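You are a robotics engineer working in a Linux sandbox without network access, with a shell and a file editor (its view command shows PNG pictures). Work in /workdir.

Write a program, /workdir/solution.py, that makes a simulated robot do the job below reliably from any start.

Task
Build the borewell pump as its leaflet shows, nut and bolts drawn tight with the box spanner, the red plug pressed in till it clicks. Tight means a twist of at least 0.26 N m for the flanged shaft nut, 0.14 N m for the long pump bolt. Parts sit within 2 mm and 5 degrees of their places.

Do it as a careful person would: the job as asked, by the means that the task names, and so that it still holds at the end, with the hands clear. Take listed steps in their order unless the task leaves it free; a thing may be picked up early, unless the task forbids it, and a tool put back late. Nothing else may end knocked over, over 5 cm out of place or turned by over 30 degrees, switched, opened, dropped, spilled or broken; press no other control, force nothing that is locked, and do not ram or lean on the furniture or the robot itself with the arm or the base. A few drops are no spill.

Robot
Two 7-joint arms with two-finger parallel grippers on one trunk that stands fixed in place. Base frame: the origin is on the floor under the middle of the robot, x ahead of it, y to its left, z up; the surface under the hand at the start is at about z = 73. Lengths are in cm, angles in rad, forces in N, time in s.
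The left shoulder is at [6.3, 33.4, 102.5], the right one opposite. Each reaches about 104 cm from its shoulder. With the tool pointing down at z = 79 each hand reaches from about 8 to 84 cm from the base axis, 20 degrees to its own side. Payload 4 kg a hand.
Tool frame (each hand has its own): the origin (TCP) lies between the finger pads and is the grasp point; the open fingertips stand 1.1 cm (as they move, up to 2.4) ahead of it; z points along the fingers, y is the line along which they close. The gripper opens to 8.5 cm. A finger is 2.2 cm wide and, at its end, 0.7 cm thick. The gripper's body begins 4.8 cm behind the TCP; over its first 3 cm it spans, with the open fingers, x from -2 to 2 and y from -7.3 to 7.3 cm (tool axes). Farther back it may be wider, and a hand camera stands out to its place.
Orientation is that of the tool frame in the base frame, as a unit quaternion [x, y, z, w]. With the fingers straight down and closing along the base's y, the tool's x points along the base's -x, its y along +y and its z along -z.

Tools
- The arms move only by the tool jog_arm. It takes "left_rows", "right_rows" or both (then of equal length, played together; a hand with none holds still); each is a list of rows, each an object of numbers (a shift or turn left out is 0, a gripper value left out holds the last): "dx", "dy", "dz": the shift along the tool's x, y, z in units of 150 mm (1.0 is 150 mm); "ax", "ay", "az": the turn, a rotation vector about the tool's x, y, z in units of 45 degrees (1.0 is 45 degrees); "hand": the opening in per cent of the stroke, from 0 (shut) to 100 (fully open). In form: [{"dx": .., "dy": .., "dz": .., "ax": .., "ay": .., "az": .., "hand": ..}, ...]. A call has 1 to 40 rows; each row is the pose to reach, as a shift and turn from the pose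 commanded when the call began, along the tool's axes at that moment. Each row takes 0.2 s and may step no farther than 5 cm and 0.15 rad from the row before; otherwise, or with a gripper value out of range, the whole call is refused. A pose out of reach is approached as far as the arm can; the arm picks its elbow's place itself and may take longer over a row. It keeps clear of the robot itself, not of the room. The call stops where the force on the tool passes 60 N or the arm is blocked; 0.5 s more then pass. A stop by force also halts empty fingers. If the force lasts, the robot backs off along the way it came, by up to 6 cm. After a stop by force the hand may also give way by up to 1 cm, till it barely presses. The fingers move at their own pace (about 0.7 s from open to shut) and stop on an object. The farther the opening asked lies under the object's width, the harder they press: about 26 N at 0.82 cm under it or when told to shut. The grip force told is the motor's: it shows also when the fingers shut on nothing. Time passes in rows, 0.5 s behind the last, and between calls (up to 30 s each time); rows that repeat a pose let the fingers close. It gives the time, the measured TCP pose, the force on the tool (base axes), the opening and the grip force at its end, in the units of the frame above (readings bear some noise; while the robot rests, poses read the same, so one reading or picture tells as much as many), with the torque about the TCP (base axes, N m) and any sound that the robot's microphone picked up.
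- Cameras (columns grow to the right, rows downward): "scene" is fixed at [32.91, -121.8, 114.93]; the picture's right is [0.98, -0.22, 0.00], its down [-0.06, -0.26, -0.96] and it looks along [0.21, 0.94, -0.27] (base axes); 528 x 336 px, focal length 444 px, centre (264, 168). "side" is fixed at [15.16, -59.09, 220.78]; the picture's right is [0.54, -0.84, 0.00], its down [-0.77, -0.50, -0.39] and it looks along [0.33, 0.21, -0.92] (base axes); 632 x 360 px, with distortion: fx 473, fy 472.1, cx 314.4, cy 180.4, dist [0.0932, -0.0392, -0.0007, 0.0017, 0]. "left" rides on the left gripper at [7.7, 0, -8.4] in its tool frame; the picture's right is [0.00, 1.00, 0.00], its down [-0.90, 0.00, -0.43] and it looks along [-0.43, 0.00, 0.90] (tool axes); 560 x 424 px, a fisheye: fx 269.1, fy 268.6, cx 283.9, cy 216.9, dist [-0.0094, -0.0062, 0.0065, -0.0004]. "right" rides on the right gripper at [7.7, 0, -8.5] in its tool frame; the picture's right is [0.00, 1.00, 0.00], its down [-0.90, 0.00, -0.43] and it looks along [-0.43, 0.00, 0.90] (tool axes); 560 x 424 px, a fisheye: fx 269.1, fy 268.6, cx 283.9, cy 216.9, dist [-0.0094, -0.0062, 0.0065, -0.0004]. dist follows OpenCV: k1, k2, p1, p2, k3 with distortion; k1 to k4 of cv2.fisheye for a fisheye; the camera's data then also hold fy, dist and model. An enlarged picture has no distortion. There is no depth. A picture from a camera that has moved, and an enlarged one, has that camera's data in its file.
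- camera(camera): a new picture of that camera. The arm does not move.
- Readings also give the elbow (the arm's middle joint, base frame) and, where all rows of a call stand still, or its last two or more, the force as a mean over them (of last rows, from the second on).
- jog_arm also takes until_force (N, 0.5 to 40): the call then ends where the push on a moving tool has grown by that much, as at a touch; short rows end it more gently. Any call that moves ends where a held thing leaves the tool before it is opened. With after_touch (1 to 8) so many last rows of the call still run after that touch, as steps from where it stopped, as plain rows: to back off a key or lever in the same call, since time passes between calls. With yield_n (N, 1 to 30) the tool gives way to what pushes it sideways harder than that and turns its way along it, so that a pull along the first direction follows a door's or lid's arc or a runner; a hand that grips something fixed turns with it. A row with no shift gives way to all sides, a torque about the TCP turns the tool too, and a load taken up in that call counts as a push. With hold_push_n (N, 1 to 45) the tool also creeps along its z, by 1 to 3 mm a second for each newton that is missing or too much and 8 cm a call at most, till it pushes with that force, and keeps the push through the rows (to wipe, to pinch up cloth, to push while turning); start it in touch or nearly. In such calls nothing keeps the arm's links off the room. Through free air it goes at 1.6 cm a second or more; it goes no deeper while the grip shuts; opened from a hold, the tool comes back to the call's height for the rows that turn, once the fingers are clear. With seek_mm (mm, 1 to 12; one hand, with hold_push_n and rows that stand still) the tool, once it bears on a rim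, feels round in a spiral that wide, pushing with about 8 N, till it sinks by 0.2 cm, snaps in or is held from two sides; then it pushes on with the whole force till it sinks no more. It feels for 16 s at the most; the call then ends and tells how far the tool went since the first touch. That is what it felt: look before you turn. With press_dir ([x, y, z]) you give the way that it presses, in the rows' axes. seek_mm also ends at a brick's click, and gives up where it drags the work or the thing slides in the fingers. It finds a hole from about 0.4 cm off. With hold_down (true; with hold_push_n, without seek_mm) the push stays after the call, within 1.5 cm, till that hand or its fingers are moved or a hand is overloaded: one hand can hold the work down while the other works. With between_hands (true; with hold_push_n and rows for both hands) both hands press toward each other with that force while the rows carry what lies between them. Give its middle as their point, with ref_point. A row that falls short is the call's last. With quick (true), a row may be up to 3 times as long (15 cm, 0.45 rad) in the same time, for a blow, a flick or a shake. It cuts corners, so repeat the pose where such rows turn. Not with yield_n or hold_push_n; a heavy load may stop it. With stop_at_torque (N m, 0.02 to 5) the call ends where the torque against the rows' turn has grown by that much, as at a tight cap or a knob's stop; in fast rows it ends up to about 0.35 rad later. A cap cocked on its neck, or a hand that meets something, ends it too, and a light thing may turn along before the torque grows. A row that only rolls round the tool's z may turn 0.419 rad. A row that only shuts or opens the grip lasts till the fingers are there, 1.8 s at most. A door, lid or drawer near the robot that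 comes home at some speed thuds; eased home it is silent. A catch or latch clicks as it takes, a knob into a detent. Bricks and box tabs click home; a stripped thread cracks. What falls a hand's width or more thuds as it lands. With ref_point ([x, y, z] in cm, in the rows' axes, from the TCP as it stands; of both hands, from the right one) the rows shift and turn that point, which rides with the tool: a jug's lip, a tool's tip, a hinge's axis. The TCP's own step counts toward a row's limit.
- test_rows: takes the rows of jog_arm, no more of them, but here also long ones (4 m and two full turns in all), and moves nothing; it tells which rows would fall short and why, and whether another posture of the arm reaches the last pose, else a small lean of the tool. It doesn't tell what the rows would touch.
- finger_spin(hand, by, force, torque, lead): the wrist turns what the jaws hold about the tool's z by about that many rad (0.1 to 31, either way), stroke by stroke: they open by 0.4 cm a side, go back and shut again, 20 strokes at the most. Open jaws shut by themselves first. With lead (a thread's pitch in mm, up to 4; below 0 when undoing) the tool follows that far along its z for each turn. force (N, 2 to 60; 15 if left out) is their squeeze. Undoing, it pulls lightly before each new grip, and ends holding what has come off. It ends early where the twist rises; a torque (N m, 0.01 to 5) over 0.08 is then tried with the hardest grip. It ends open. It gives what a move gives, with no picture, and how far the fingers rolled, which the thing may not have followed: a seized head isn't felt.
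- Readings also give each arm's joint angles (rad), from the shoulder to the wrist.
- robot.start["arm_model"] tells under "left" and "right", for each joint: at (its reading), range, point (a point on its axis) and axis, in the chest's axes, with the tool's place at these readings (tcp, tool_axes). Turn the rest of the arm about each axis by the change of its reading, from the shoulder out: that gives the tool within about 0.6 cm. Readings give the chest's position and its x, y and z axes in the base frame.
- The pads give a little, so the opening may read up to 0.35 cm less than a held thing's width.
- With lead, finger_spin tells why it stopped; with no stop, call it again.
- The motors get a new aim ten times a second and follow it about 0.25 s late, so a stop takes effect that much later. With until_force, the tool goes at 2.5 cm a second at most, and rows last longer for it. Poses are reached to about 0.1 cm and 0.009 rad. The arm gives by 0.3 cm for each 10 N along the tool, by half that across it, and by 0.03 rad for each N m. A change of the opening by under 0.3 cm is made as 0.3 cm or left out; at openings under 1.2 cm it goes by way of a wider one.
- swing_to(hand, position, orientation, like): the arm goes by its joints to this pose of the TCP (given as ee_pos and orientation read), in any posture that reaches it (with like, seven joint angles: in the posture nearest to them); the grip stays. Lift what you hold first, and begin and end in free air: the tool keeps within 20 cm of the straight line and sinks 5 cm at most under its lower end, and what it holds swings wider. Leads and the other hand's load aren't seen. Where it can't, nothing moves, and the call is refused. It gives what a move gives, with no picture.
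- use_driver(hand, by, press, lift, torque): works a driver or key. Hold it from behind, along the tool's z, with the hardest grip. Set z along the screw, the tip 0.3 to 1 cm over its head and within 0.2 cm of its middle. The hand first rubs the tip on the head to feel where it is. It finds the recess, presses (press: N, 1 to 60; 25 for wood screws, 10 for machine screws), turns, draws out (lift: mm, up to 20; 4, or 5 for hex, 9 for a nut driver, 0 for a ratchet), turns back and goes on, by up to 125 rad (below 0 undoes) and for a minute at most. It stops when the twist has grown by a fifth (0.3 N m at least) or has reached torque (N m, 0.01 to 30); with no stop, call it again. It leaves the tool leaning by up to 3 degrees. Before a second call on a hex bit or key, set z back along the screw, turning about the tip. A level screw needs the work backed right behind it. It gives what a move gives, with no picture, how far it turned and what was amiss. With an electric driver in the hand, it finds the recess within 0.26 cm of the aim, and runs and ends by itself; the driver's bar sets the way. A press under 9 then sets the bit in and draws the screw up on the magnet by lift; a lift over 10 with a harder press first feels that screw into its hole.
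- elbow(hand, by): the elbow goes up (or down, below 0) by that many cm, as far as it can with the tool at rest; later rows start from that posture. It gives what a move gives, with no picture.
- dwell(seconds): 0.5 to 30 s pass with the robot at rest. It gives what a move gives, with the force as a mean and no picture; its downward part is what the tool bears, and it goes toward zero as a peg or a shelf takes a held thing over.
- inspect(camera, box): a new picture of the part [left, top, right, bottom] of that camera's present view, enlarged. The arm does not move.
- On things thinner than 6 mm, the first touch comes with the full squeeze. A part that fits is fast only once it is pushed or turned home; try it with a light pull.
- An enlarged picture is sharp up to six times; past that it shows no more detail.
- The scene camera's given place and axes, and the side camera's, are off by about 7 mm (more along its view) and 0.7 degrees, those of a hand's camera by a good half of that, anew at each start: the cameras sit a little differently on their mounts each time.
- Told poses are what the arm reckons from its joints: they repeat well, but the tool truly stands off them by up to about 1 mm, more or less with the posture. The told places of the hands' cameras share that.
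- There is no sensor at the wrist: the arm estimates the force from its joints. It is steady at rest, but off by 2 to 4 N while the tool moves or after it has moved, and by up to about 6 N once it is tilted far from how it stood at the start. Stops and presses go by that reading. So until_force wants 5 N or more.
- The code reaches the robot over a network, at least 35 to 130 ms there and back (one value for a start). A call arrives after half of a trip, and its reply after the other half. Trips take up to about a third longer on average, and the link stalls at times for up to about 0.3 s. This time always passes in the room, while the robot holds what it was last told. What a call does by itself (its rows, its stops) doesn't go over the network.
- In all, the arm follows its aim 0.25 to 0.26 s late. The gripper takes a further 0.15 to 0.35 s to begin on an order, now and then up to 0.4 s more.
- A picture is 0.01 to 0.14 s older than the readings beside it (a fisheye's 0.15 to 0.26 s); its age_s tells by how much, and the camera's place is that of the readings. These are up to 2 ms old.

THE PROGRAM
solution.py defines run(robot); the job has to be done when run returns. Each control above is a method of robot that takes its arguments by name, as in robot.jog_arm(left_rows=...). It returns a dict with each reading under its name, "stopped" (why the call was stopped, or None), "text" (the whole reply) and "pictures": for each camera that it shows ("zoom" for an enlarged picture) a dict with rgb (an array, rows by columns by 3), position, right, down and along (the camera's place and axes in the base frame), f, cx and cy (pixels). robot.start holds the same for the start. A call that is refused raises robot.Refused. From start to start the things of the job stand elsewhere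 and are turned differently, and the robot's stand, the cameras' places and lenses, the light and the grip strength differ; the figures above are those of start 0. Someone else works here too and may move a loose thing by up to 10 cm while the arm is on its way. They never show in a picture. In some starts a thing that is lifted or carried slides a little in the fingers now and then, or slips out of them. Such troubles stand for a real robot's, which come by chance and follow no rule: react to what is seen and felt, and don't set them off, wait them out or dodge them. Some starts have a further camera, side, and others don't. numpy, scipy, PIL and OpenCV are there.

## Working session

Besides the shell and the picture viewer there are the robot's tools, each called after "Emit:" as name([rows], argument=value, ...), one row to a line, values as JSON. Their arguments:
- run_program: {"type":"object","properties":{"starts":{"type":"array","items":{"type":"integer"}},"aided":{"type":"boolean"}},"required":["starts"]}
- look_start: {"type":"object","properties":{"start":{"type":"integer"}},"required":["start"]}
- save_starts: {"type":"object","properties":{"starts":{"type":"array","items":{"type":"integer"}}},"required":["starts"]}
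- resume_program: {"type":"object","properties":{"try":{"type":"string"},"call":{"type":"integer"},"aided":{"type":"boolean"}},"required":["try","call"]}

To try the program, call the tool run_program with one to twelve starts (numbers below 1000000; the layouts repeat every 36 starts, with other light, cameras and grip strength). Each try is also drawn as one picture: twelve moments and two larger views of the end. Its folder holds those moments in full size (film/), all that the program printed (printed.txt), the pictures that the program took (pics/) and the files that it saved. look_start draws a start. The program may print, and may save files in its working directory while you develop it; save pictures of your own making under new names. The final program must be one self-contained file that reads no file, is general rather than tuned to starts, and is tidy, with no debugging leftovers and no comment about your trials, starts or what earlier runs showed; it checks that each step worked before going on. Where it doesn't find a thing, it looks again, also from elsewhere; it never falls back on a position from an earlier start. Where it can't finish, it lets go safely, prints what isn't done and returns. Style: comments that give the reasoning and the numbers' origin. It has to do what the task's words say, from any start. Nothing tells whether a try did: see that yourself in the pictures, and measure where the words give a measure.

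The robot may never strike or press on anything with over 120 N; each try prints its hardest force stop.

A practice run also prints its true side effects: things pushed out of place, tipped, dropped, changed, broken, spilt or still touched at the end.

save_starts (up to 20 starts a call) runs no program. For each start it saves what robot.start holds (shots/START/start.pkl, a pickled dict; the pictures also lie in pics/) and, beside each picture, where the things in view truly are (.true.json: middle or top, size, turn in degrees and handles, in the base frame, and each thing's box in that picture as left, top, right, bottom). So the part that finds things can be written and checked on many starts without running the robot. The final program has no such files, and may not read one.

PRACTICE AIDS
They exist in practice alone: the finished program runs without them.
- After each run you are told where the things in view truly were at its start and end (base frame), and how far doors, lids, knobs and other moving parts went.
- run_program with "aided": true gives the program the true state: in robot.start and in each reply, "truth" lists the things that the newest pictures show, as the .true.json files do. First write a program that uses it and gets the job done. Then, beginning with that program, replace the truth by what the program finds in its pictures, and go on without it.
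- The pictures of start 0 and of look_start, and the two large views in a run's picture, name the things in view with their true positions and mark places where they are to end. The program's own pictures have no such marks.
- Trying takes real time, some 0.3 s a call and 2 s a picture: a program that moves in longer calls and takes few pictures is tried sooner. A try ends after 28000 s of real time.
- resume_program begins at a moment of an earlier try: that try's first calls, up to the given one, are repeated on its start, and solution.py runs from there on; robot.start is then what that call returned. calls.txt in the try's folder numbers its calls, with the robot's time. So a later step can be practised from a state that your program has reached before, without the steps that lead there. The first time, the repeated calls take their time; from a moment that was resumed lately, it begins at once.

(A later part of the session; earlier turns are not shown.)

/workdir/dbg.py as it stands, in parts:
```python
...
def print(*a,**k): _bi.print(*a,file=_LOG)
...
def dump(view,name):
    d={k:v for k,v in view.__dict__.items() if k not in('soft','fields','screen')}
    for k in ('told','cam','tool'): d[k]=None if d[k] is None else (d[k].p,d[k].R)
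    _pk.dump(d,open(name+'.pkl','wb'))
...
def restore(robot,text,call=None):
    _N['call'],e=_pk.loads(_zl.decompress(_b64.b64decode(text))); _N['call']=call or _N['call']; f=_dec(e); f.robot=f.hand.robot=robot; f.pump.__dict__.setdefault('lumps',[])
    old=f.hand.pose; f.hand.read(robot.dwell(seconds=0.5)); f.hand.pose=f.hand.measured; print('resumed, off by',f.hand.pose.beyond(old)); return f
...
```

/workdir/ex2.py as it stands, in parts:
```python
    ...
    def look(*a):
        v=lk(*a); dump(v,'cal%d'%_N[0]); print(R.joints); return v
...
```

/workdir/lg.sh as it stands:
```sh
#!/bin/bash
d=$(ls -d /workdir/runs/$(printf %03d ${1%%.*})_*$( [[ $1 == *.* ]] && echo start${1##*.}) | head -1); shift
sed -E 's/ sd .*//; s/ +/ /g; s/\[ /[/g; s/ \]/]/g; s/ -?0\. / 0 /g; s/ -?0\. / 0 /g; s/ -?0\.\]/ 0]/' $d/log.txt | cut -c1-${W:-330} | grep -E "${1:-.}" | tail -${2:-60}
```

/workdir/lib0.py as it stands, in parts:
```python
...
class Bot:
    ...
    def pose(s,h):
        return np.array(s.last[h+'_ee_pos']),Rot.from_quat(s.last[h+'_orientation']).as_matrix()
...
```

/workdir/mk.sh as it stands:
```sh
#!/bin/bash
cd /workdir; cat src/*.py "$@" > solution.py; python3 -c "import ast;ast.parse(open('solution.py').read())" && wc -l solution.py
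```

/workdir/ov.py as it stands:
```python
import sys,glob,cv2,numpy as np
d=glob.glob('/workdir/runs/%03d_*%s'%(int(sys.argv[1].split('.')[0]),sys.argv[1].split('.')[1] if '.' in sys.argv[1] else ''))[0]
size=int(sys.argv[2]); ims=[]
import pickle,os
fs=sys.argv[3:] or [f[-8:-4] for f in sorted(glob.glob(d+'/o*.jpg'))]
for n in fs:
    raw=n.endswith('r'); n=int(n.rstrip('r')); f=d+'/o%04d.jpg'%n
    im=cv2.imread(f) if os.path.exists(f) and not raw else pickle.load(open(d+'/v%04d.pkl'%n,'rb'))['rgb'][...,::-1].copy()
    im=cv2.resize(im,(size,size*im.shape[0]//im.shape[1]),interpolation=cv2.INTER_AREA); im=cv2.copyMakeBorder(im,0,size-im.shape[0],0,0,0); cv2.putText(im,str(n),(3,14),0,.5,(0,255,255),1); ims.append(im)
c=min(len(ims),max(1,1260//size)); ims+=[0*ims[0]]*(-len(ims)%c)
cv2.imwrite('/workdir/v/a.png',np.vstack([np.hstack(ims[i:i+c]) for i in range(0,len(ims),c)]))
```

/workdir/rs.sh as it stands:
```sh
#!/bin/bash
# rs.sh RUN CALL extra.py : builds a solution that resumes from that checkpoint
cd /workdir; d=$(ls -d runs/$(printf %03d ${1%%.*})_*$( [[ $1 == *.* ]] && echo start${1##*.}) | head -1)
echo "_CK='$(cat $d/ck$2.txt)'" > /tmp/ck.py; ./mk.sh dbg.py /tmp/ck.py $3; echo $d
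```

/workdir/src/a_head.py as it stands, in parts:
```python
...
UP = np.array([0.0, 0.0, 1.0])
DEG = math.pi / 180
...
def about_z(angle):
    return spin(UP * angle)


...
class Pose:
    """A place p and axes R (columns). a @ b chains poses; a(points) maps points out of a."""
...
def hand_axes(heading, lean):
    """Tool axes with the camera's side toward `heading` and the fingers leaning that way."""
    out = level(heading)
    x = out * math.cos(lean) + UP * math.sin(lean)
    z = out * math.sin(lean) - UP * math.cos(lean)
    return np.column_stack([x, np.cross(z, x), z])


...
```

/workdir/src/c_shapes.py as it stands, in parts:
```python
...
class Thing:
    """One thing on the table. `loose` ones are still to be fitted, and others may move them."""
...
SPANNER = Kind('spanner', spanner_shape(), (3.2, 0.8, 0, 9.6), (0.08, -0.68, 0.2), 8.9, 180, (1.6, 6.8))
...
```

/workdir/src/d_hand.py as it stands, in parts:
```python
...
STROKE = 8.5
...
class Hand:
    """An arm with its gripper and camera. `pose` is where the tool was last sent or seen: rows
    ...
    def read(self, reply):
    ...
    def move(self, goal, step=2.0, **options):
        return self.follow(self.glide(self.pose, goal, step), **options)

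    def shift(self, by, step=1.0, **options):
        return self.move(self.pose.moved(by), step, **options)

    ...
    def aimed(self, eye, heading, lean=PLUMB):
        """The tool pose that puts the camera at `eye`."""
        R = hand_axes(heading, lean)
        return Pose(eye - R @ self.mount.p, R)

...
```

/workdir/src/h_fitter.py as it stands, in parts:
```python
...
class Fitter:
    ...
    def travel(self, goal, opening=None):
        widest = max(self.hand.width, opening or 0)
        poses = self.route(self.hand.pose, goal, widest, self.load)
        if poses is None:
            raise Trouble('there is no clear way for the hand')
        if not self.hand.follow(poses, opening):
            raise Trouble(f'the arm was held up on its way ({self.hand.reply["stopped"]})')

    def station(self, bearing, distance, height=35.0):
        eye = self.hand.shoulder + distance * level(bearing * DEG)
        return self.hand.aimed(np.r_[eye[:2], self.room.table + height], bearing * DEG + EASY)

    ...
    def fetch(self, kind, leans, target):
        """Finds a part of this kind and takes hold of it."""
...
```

```bash
cd /workdir && W=300 ./lg.sh 19 . 12; python3 ov.py 19 420 $(ls runs/019_start7/v0*.pkl | sed -E 's/.*v0*([0-9]+).pkl/\1/' | tail -5)
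```

```text
[0.052 0.031 13.896] [0.621 0.724 0.826 1.515 -0.583 1.133 -3.002] ['stopped', 'text', 'time_s', 'left_ee_pos', 'left_orientation', 'left_force', 'left_mean force', 'left_wrist_torque', 'left_gripper_width', 'left_grip_force', 'left_joint angles', 'left_elbow', 'right_ee_pos', 'right_orientation', '
 #231 t664 finger_spin {'hand': 'right', 'by': 31, 'lead': 1.0, 'torque': 0.05} | fingers rolled: 4.73 strokes: 4 stopped: the twist at the wrist rose to the torque asked for F [-0.6, -1.8, -2.0] T [0.15, -0.17, 0.2] w 1.65
[0.048 0.025 13.896] [0.286 0.623 0.22 1.497 -0.154 1.019 -0.939] ['stopped', 'text', 'time_s', 'left_ee_pos', 'left_orientation', 'left_force', 'left_mean force', 'left_wrist_torque', 'left_gripper_width', 'left_grip_force', 'left_joint angles', 'left_elbow', 'right_ee_pos', 'right_orientation', 'r
 #234 check pump 0.48 d [0.08 0.02 0.07 0 0 0]
 #234 check NUT 0.47 d [-0.04 0 -0.17 0.88 -0.47 1.77]
 #237 examine SPANNER 0.49 d [-0.1 -0.11 -0.02 0 0 0.72]
w 1.6 [3.522 0 8.824] 155.0
== spanner at call 243 t 696
[45.332 1.956 93.199]
False [44.56 12.58 98.33]
[46.019 -0.733 89.942]
False [44.57 12.56 98.25]
```

View /workdir/v/a.png

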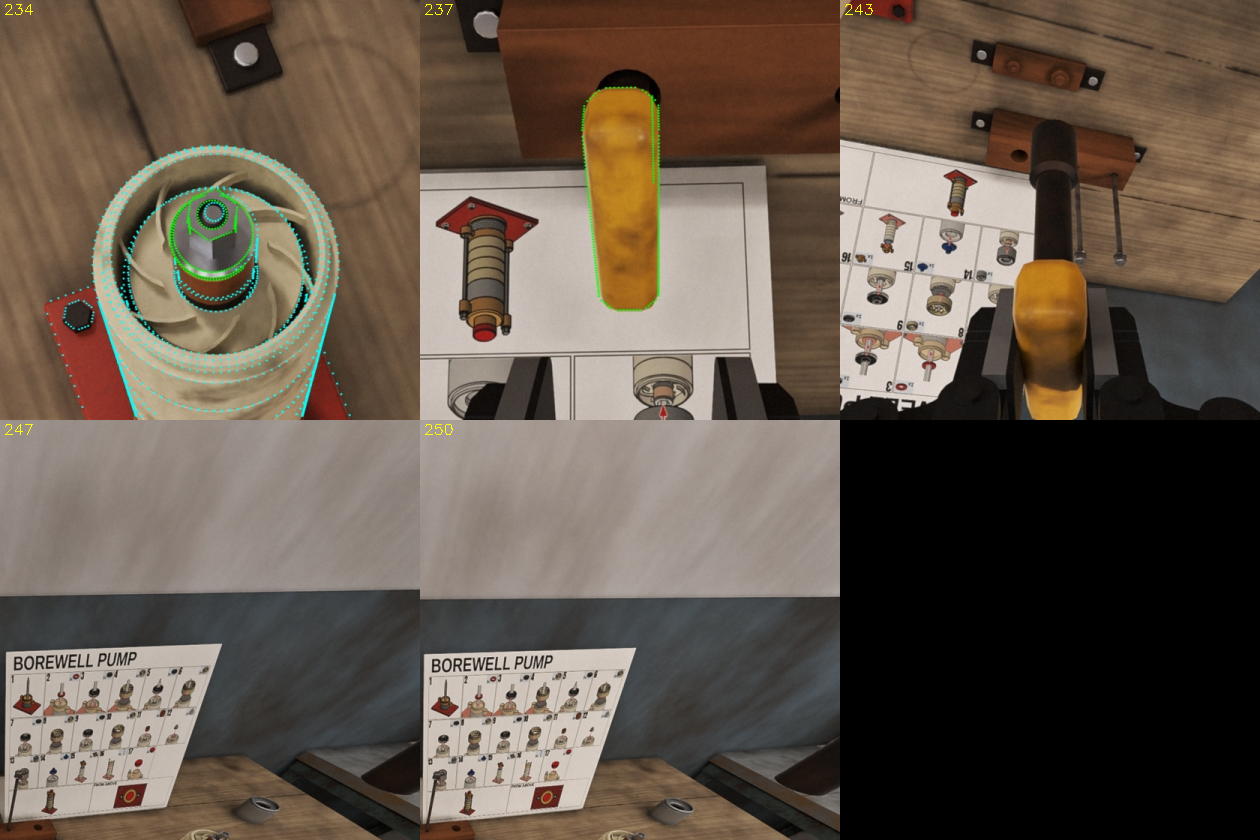

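```bash
cd /workdir && cat > ex3.py <<'E'
@guarded
def run(robot):
    f=restore(robot,_CK); h=f.hand; print(h.width,h.joints)
    h.move(Pose([48,-12,108],hand_axes(90*DEG,0)),3)
    print(h.move(Pose([48,-8,100],hand_axes(90*DEG,85*DEG)),3))
    sp=h.pose@f.load.pose; tip=sp.p; ax=-sp.R[:,2]
    L=Hand.__new__(Hand); L.__dict__.update(h.__dict__); L.side='left'; L.read(robot.dwell(seconds=.5)); L.pose=L.measured; L.shoulder=h.shoulder*[1,-1,1]; L.mounts=[h.mount]; L.fix=Pose([0,0,0])
    for side in (0,8):
        t=L.aimed(tip+24*ax+[side,0,0],-90*DEG,85*DEG); print(L.move(t,3),L.pose.p); v=L.look(tip,2.5)
    _pk.dump((sp.p,sp.R),open('sp.pkl','wb'))
E
./rs.sh 19 243 ex3.py
```

```text
1201 solution.py
runs/019_start7
```

Emit:
resume_program(try="019_start7", call=243)

```text
start 7: the program ran to its end; ended at 739 s after 10 calls; force stops 0; side effects: none; picture: runs/020_start7/film.png
truly, at the start (base frame, cm): fibre thrust washer middle [63.7, -3.8, 74.7], turned -90.0 degrees; black stage impeller middle [64.7, 12.1, 74.0], turned 105.0 degrees; cream diffuser bowl middle [60.8, -40.7, 74.2], turned -102.0 degrees; black stage impeller middle [66.9, -17.1, 74.0], turned 158.0 degrees; cream diffuser bowl middle [70.9, -27.1, 74.2], turned 176.0 degrees; black stage impeller middle [51.8, -38.5, 74.0], turned 42.0 degrees; cream diffuser bowl middle [69.4, -40.6, 74.2], turned -176.0 degrees; black stage impeller middle [41.2, -29.0, 74.0], turned -38.0 degrees; cream diffuser bowl middle [51.0, -62.2, 74.2], turned 0.0 degrees; bronze shaft sleeve middle [46.5, -4.6, 73.6], turned 11.0 degrees; grey valve body middle [73.4, -61.7, 74.9], turned -15.0 degrees; blue valve poppet middle [41.8, 3.2, 74.3], turned 63.0 degrees;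 brass discharge head middle [49.5, -49.7, 75.1], turned -76.0 degrees; flanged shaft nut middle [63.6, -8.4, 74.7], turned -95.0 degrees; long pump bolt middle [71.8, 4.5, 81.7], turned -90.0 degrees; long pump bolt middle [72.2, 0.4, 81.7], turned -90.0 degrees
truly, at the end (base frame, cm): black stage impeller middle [57.5, -25.0, 84.6], turned 147.0 degrees; cream diffuser bowl middle [57.6, -25.0, 80.8], turned -87.0 degrees; cream diffuser bowl middle [57.6, -24.9, 84.8], turned -179.0 degrees; cream diffuser bowl middle [57.5, -25.0, 82.8], turned -162.0 degrees; cream diffuser bowl middle [57.6, -25.0, 78.8], turned 41.0 degrees; bronze shaft sleeve middle [57.5, -25.0, 86.2], turned -17.0 degrees; grey valve body middle [73.4, -61.7, 74.9], turned -15.0 degrees; blue valve poppet middle [41.8, 3.2, 74.3], turned 63.0 degrees; brass discharge head middle [49.5, -49.7, 75.1], turned -76.0 degrees; flanged shaft nut middle [57.5, -25.0, 87.3], turned 29.0 degrees; long pump bolt middle [71.8, 4.5, 81.7], turned -90.0 degrees; long pump bolt middle [72.2, 0.4, 81.7], turned -90.0 degrees; red dust plug middle [36.7, -45.8, 73.9], turned 15.0 degrees; yellow box spanner middle [72.0, -6.1, 78.2], turned 0.0 degrees
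```

```bash
cd /workdir && cat > pre1.py <<'E'
def pre1(robot):
    f=restore(robot,_CK); h=f.hand; f.load=None
    f.room.things.append(Thing(SPANNER,f.rack@Pose([0,-4.7,.4],about_z(0)),True))
    h.shift(8*UP,2); f.travel(f.station(0,50),STROKE); return f,h
E
cat pre1.py > ex3.py; cat >> ex3.py <<'E'
@guarded
def run(robot):
    f,h=pre1(robot)
    f.fetch(SPANNER,(-20,-25),f.base@Pose([0,0,f.top+.8])); print(h.joints)
    f.travel(Pose([48,-12,108],hand_axes(90*DEG,0)))
    print(h.move(Pose([48,-8,100],hand_axes(90*DEG,85*DEG)),3))
    sp=h.pose@f.load.pose; tip=sp.p; ax=-sp.R[:,2]
    L=Hand.__new__(Hand); L.__dict__.update(h.__dict__); L.side='left'; L.read(robot.dwell(seconds=.5)); L.pose=L.measured; L.shoulder=h.shoulder*[1,-1,1]; L.mounts=[h.mount]; L.fix=Pose([0,0,0])
    for side in (0,10):
        t=L.aimed(tip+24*ax+[side,0,0],-90*DEG,85*DEG); print(L.move(t,3),L.pose.p); v=L.look(tip,2.5)
    _pk.dump((sp.p,sp.R),open('sp.pkl','wb'))
E
./rs.sh 19 243 ex3.py
```

```text
1206 solution.py
runs/019_start7
```

Emit:
resume_program(try="019_start7", call=243)

```text
start 7: the program ran to its end; ended at 714 s after 2 calls; force stops 0; side effects: none; picture: runs/021_start7/film.png
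truly, at the start (base frame, cm): fibre thrust washer middle [63.7, -3.8, 74.7], turned -90.0 degrees; black stage impeller middle [64.7, 12.1, 74.0], turned 105.0 degrees; cream diffuser bowl middle [60.8, -40.7, 74.2], turned -102.0 degrees; black stage impeller middle [66.9, -17.1, 74.0], turned 158.0 degrees; cream diffuser bowl middle [70.9, -27.1, 74.2], turned 176.0 degrees; black stage impeller middle [51.8, -38.5, 74.0], turned 42.0 degrees; cream diffuser bowl middle [69.4, -40.6, 74.2], turned -176.0 degrees; black stage impeller middle [41.2, -29.0, 74.0], turned -38.0 degrees; cream diffuser bowl middle [51.0, -62.2, 74.2], turned 0.0 degrees; bronze shaft sleeve middle [46.5, -4.6, 73.6], turned 11.0 degrees; grey valve body middle [73.4, -61.7, 74.9], turned -15.0 degrees; blue valve poppet middle [41.8, 3.2, 74.3], turned 63.0 degrees; brass discharge head middle [49.5, -49.7, 75.1], turned -76.0 degrees; flanged shaft nut middle [63.6, -8.4, 74.7], turned -95.0 degrees; long pump bolt middle [71.8, 4.5, 81.7], turned -90.0 degrees; long pump bolt middle [72.2, 0.4, 81.7], turned -90.0 degrees
truly, at the end (base frame, cm): black stage impeller middle [57.5, -25.0, 84.6], turned 147.0 degrees; cream diffuser bowl middle [57.6, -25.0, 80.8], turned -87.0 degrees; cream diffuser bowl middle [57.6, -24.9, 84.8], turned -179.0 degrees; cream diffuser bowl middle [57.5, -25.0, 82.8], turned -162.0 degrees; cream diffuser bowl middle [57.6, -25.0, 78.8], turned 41.0 degrees; bronze shaft sleeve middle [57.5, -25.0, 86.2], turned -17.0 degrees; grey valve body middle [73.4, -61.7, 74.9], turned -15.0 degrees; blue valve poppet middle [41.8, 3.2, 74.3], turned 63.0 degrees; brass discharge head middle [49.5, -49.7, 75.1], turned -76.0 degrees; flanged shaft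 nut middle [57.5, -25.0, 87.3], turned 29.0 degrees; long pump bolt middle [71.8, 4.5, 81.7], turned -90.0 degrees; long pump bolt middle [72.2, 0.4, 81.7], turned -90.0 degrees; red dust plug middle [36.7, -45.8, 73.9], turned 15.0 degrees; yellow box spanner middle [72.0, -6.1, 78.2], turned 0.0 degrees; borewell pump leaflet middle [88.0, -21.9, 86.3], turned -89.0 degrees
EXC Trouble('there is no clear way for the hand')
```

```bash
cd /workdir && ls && wc -l src/*.py && cat mk.sh rs.sh lg.sh && cat src/a_head.py src/c_shapes.py
```

```text
arm.py
dbg.py
dev.py
ex1.py
ex2.py
ex3.py
fix3.npy
lg.sh
lib0.py
m1.py
m2.py
mk.sh
ov.py
pics
pre1.py
rect.py
rs.sh
runs
sheet.py
shots
solution.py
src
src_old
start0
t1.py
t2.py
t3.py
t4.py
v
   98 src/a_head.py
  310 src/b_vision.py
  131 src/c_shapes.py
  128 src/d_hand.py
   36 src/e_calib.py
   93 src/f_survey.py
   50 src/g_room.py
  279 src/h_fitter.py
 1125 total
#!/bin/bash
cd /workdir; cat src/*.py "$@" > solution.py; python3 -c "import ast;ast.parse(open('solution.py').read())" && wc -l solution.py
#!/bin/bash
# rs.sh RUN CALL extra.py : builds a solution that resumes from that checkpoint
cd /workdir; d=$(ls -d runs/$(printf %03d ${1%%.*})_*$( [[ $1 == *.* ]] && echo start${1##*.}) | head -1)
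echo "_CK='$(cat $d/ck$2.txt)'" > /tmp/ck.py; ./mk.sh dbg.py /tmp/ck.py $3; echo $d
#!/bin/bash
d=$(ls -d /workdir/runs/$(printf %03d ${1%%.*})_*$( [[ $1 == *.* ]] && echo start${1##*.}) | head -1); shift
sed -E 's/ sd .*//; s/ +/ /g; s/\[ /[/g; s/ \]/]/g; s/ -?0\. / 0 /g; s/ -?0\. / 0 /g; s/ -?0\.\]/ 0]/' $d/log.txt | cut -c1-${W:-330} | grep -E "${1:-.}" | tail -${2:-60}
"""Builds the borewell pump of the leaflet."""
import math

import cv2
import numpy as np
from scipy.optimize import least_squares
from scipy.spatial.transform import Rotation

UP = np.array([0.0, 0.0, 1.0])
DEG = math.pi / 180


class Trouble(Exception):
    """A step cannot be done; the text says why."""


# ---------------------------------------------------------------- poses

def spin(vector):
    return Rotation.from_rotvec(vector).as_matrix()


def about_z(angle):
    return spin(UP * angle)


def wrap(angle, period=2 * math.pi):
    return (angle + period / 2) % period - period / 2


def unit(v):
    return v / (np.linalg.norm(v, axis=-1, keepdims=True) + 1e-12)


def level(heading):
    return np.array([math.cos(heading), math.sin(heading), 0.0])


def swing_onto(a, b):
    """The least turn that takes the unit vector a to b."""
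    axis = np.cross(a, b)
    if np.linalg.norm(axis) < 1e-9:
        axis = np.cross(a, [0.6, 0.8, 0.0])
    return spin(unit(axis) * math.atan2(np.linalg.norm(np.cross(a, b)), a @ b))


class Pose:
    """A place p and axes R (columns). a @ b chains poses; a(points) maps points out of a."""

    def __init__(self, p, R=None):
        self.p = np.array(p, float)
        self.R = np.eye(3) if R is None else np.array(R, float)

    def __matmul__(self, other):
        return Pose(self.p + self.R @ other.p, self.R @ other.R)

    def __call__(self, points):
        return np.asarray(points, float) @ self.R.T + self.p

    def inv(self):
        return Pose(-self.R.T @ self.p, self.R.T)

    def moved(self, shift):
        return Pose(self.p + shift, self.R)

    def nudged(self, by):
        """Shifted by by[:3] and turned on the spot by the rotation vector by[3:]."""
        return Pose(self.p + by[:3], spin(by[3:]) @ self.R)

    def beyond(self, other):
        """The shift and turn that nudge the other pose onto this one."""
        return np.r_[self.p - other.p, Rotation.from_matrix(self.R @ other.R.T).as_rotvec()]

    def turned(self, R, pivot):
        return Pose(pivot + R @ (self.p - pivot), R @ self.R)

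    @property
    def yaw(self):
        return math.atan2(self.R[1, 0], self.R[0, 0])

    @property
    def tilt(self):
        return math.acos(np.clip(self.R[2, 2], -1, 1))


def hand_axes(heading, lean):
    """Tool axes with the camera's side toward `heading` and the fingers leaning that way."""
    out = level(heading)
    x = out * math.cos(lean) + UP * math.sin(lean)
    z = out * math.sin(lean) - UP * math.cos(lean)
    return np.column_stack([x, np.cross(z, x), z])


def fingertip(opening):
    """How far the fingertips stand ahead of the TCP: they swing on links 5.7 cm long, from
    1.1 cm when open to 2.4 cm when shut."""
    return math.sqrt(5.715 ** 2 - (min(opening, 8.5) / 2 - 0.56) ** 2) - 3.26



# ---------------------------------------------------------------- the things
# Outlines are (radius, height) in cm from each thing's own underside, measured on the parts.

SOCKET = [(2.4, 0.48), (2.68, 0.48), (2.77, 0), (2.9, 0)]
LUG = 4.0  # The bolts stand this far from the pump's axis.
SHANK = 15.73  # A bolt's length under its flange.
STUD = 14.69  # The height of the shaft's threaded end.


def spigot(z):
    """The rim of a casing part whose shoulder is at z; the next part's socket goes over it."""
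    return [(2.9, z), (2.645, z), (2.645, z + 0.33), (2.524, z + 0.45), (2.4, z + 0.45)]


def base_shape():
    shape = Shape(0.2).block((-4.59, -6.6, 0), (4.59, 6.6, 0.55))
    for corner in ((3.5, 5.5), (-3.5, 5.5), (-3.5, -5.5), (3.5, -5.5)):
        shape.hexagon(1.04, 1.0, corner)
    shape.turned([(0, 0.55), (2.9, 0.55, 0)] + spigot(4.5) + [(2.4, 4.2, 0), (0, 4.2)])
    for y in (-LUG, LUG):
        shape.turned([(0.31, 2.7, 0), (0.895, 2.7), (0.895, 4.1), (0.67, 4.1), (0.31, 3.75)], (0, y))
    shape.solid([(0, 3.9), (0.55, 3.9), (0.55, 13.3), (0.28, 13.7), (0.28, 14.6), (0.17, STUD), (0, STUD)])
    for corner in hex_corners(1.11, 5.0):
        shape.line(corner, corner + 8 * UP, unit(corner * [1, 1, 0]))
    shape.gap = 0.06
    return shape.hexagon(1.11, 13.3).ring(0.2, STUD)


def head_shape():
    shape = Shape().turned(SOCKET + [(2.9, 2.35), (2.65, 2.6), (1.64, 2.6), (1.64, 4.2), (1.4, 4.2),
                                     (1.3, 4.09), (1.3, 2.24), (2.4, 2.24, 0)])
    for y in (-LUG, LUG):
        shape.turned([(0.325, 0.5), (0.745, 0.5), (0.745, 2.6), (0.477, 2.6), (0.325, 2.44)], (0, y))
    return shape


def spanner_shape():
    shape = Shape(0.1).turned([(0.55, 0, 0), (0.85, 0), (0.85, 1.5), (0.7, 1.5, 0), (0.7, 7.8, 0), (0.55, 7.8, 0)])
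    return shape.lump((0, 0, 8.7), (3.2, 0.8, 0.9), 0.4)


def rack_shape():
    shape = Shape(0.25).block((-2.2, -8, 0), (2.2, 8, 4.4))
    for y, r in ((-4.7, 0.99), (1.7, 0.38), (6.2, 0.38)):
        shape.ring(r, 4.41, (0, y), (-1, 1))
    return shape


def leaflet_shape():
    """The leaflet's board: its foot runs along y, and it leans back toward x at 60 degrees."""
    shape = Shape(1.0)
    left, right, up = np.array([-1.5, 21.3, 0.05]), np.array([-1.5, -21.3, 0.05]), np.array([15, 0, 26])
    return shape.line(left, right, UP).line(left, left + up, UP).line(right, right + up, UP)


def outline(bulk, grown=0.0):
    """Points round a bulk's foot, counter-clockwise."""
    a = (np.arange(32) + 0.5) * math.pi / 16
    out = np.c_[np.cos(a), np.sin(a), 0 * a]
    return np.sign(out) * [bulk[0], bulk[1], 0] + out * (bulk[2] + grown)


def outside(points, bulk):
    """How far points lie outside of a bulk as seen from above, in its own frame."""
    beyond = np.abs(points[..., :2]) - bulk[:2]
    return np.linalg.norm(np.maximum(beyond, 0), axis=-1) + np.minimum(beyond.max(-1), 0) - bulk[2]


class Thing:
    """One thing on the table. `loose` ones are still to be fitted, and others may move them."""

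    def __init__(self, kind, pose, loose=False):
        self.kind, self.pose, self.loose = kind, pose, loose

    @property
    def blocks(self):
        return [(self.pose @ Pose([*at, 0]), bulk) for at, bulk in self.kind.blocks]


class Kind:
    """One sort of thing.
    bulk: the room that it takes, a box of half sizes x and y grown by a radius, and its height.
    colour: log(red / green), log(blue / green) and log(green), each less the table's; taken so,
    they stay the same in any light. `face` is the height at which most of that colour shows.
    period: the turn in degrees after which it looks the same (0 if it is round).
    grip: the width across which the fingers take it, and the height that their tips keep.
    more: further bulks that rise from it, each with its place."""

    def __init__(self, name, shape, bulk, colour, face, period=0, grip=(0, 0), more=()):
        self.name, self.shape, self.bulk, self.colour, self.face = name, shape, bulk, colour, face
        self.period, self.radius, self.height = period * DEG, bulk[2], bulk[3]
        self.width, self.floor = grip
        self.blocks = [((0, 0), bulk), *more]


BROWN, STEEL = (0.24, -0.08, -0.55), (-0.13, 0.2, 0.0)
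BASE = Kind('base', base_shape(), (4.6, 6.6, 0, 0.55), (0.51, 0.04, -0.75), 0.55, 180,
            more=[((0, 0), (0, LUG, 0.9, 4.1)), ((0, 0), (0, 0, 2.9, 4.95)), ((0, 0), (0, 0, 0.64, STUD))])
RACK = Kind('rack', rack_shape(), (2.2, 8, 0, 4.4), BROWN, 3.5, 180)
TRAY = Kind('tray', Shape(0.25).block((-1.57, -4.5, 0), (1.57, 4.5, 0.6)), (1.57, 4.5, 0, 0.6), BROWN, 0.6, 180)
LEAFLET = Kind('leaflet', leaflet_shape(), (1.5, 21.3, 0, 2.6), (-0.14, 0.17, 0.5), 2.6, 90,
               more=[((8 + z * 0.29, 0), (10 - z * 0.29, 21.3, 0, z + 2)) for z in range(0, 26, 2)])
SPANNER = Kind('spanner', spanner_shape(), (3.2, 0.8, 0, 9.6), (0.08, -0.68, 0.2), 8.9, 180, (1.6, 6.8))
WASHER = Kind('washer', Shape().turned([(0.69, 0), (1.5, 0), (1.5, 0.4), (0.756, 0.4, 0), (0.69, 0.32)]),
              (0, 0, 1.5, 0.4), (0.62, 0, -0.45), 0.4, 0, (3.0, -0.6))
IMPELLER = Kind('impeller',
                Shape().turned([(0.6, 0, 0), (1.3, 0), (1.3, 0.5), (2.25, 0.5), (2.25, 1.2), (0.9, 1.2),
                                (0.9, 2.0), (0.6, 2.0, 0)]).hexagon(1.16, 2.0, out=(-1, 1)),
                (0, 0, 2.25, 2.0), (-0.14, 0.22, -0.85), 1.0, 60, (4.5, 0.12))
BOWL = Kind('bowl', Shape().turned(SOCKET + spigot(2.0)).turned([(1, 1.49), (2.11, 1.49), (2.11, 1.6), (1, 1.6)]),
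            (0, 0, 2.9, 2.45), (-0.09, 0.055, 0.28), 1.5, 0, (5.8, 0.25))
SLEEVE = Kind('sleeve', Shape().turned([(0.72, 0), (0.945, 0), (0.945, 1.2), (0.748, 1.2), (0.668, 1.1)]),
              (0, 0, 0.945, 1.2), BROWN, 0.7, 0, (1.89, 0.12))
NUT = Kind('nut', Shape(0.06).turned([(0.31, 0), (0.95, 0), (0.95, 0.11), (0.875, 0.23), (0.5, 0.23, 0),
                                      (0.5, 1.0, 0), (0.31, 1.0)]).hexagon(1.0, 1.0),
           (0, 0, 0.95, 1.0), STEEL, 0.3, 60, (1.0, 0.33))
VALVE = Kind('valve body', Shape().turned(SOCKET + spigot(3.4) + [(2.4, 2.95), (1.44, 2.95), (1.35, 2.82),
                                                                  (1.35, 2.6), (2.4, 2.6, 0)]),
             (0, 0, 2.9, 3.85), STEEL, 2.4, 0, (5.8, 0.9))
POPPET = Kind('poppet',
              Shape().turned([(0, 0), (1.135, 0), (1.29, 0.15), (1.29, 0.6), (1.9, 0.6), (1.9, 0.8), (1.805, 0.8),
                              (1.805, 0.94), (1.65, 1.1), (0.64, 1.1), (0.64, 2.48), (0.54, 2.6), (0, 2.6)]),
              (0, 0, 1.9, 2.6), (-0.54, 0.69, -0.57), 1.0, 0, (1.28, 1.25))
HEAD = Kind('head', head_shape(), (0, 1.85, 2.9, 4.2), (0.12, -0.2, -0.35), 1.8, 180, (3.28, 2.75))
PLUG = Kind('plug', Shape().turned([(0, 0), (1.25, 0), (1.25, 0.65), (1.8, 0.65), (1.8, 1.6), (1.65, 1.75), (0, 1.75)]),
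            (0, 0, 1.8, 1.75), (0.88, 0.16, -0.55), 1.3, 0, (3.6, 0.25))
BOLT = Kind('bolt', Shape(0.06).turned([(0, 0), (0.29, 0), (0.29, SHANK, 0), (0.65, SHANK), (0.65, SHANK + 0.12),
                                        (0.5, SHANK + 0.12, 0), (0.5, 16.6, 0), (0, 16.6)]).hexagon(1.0, 16.6),
            (0, 0, 0.65, 16.6), STEEL, 16.6, 60, (1.0, SHANK + 0.2))
```

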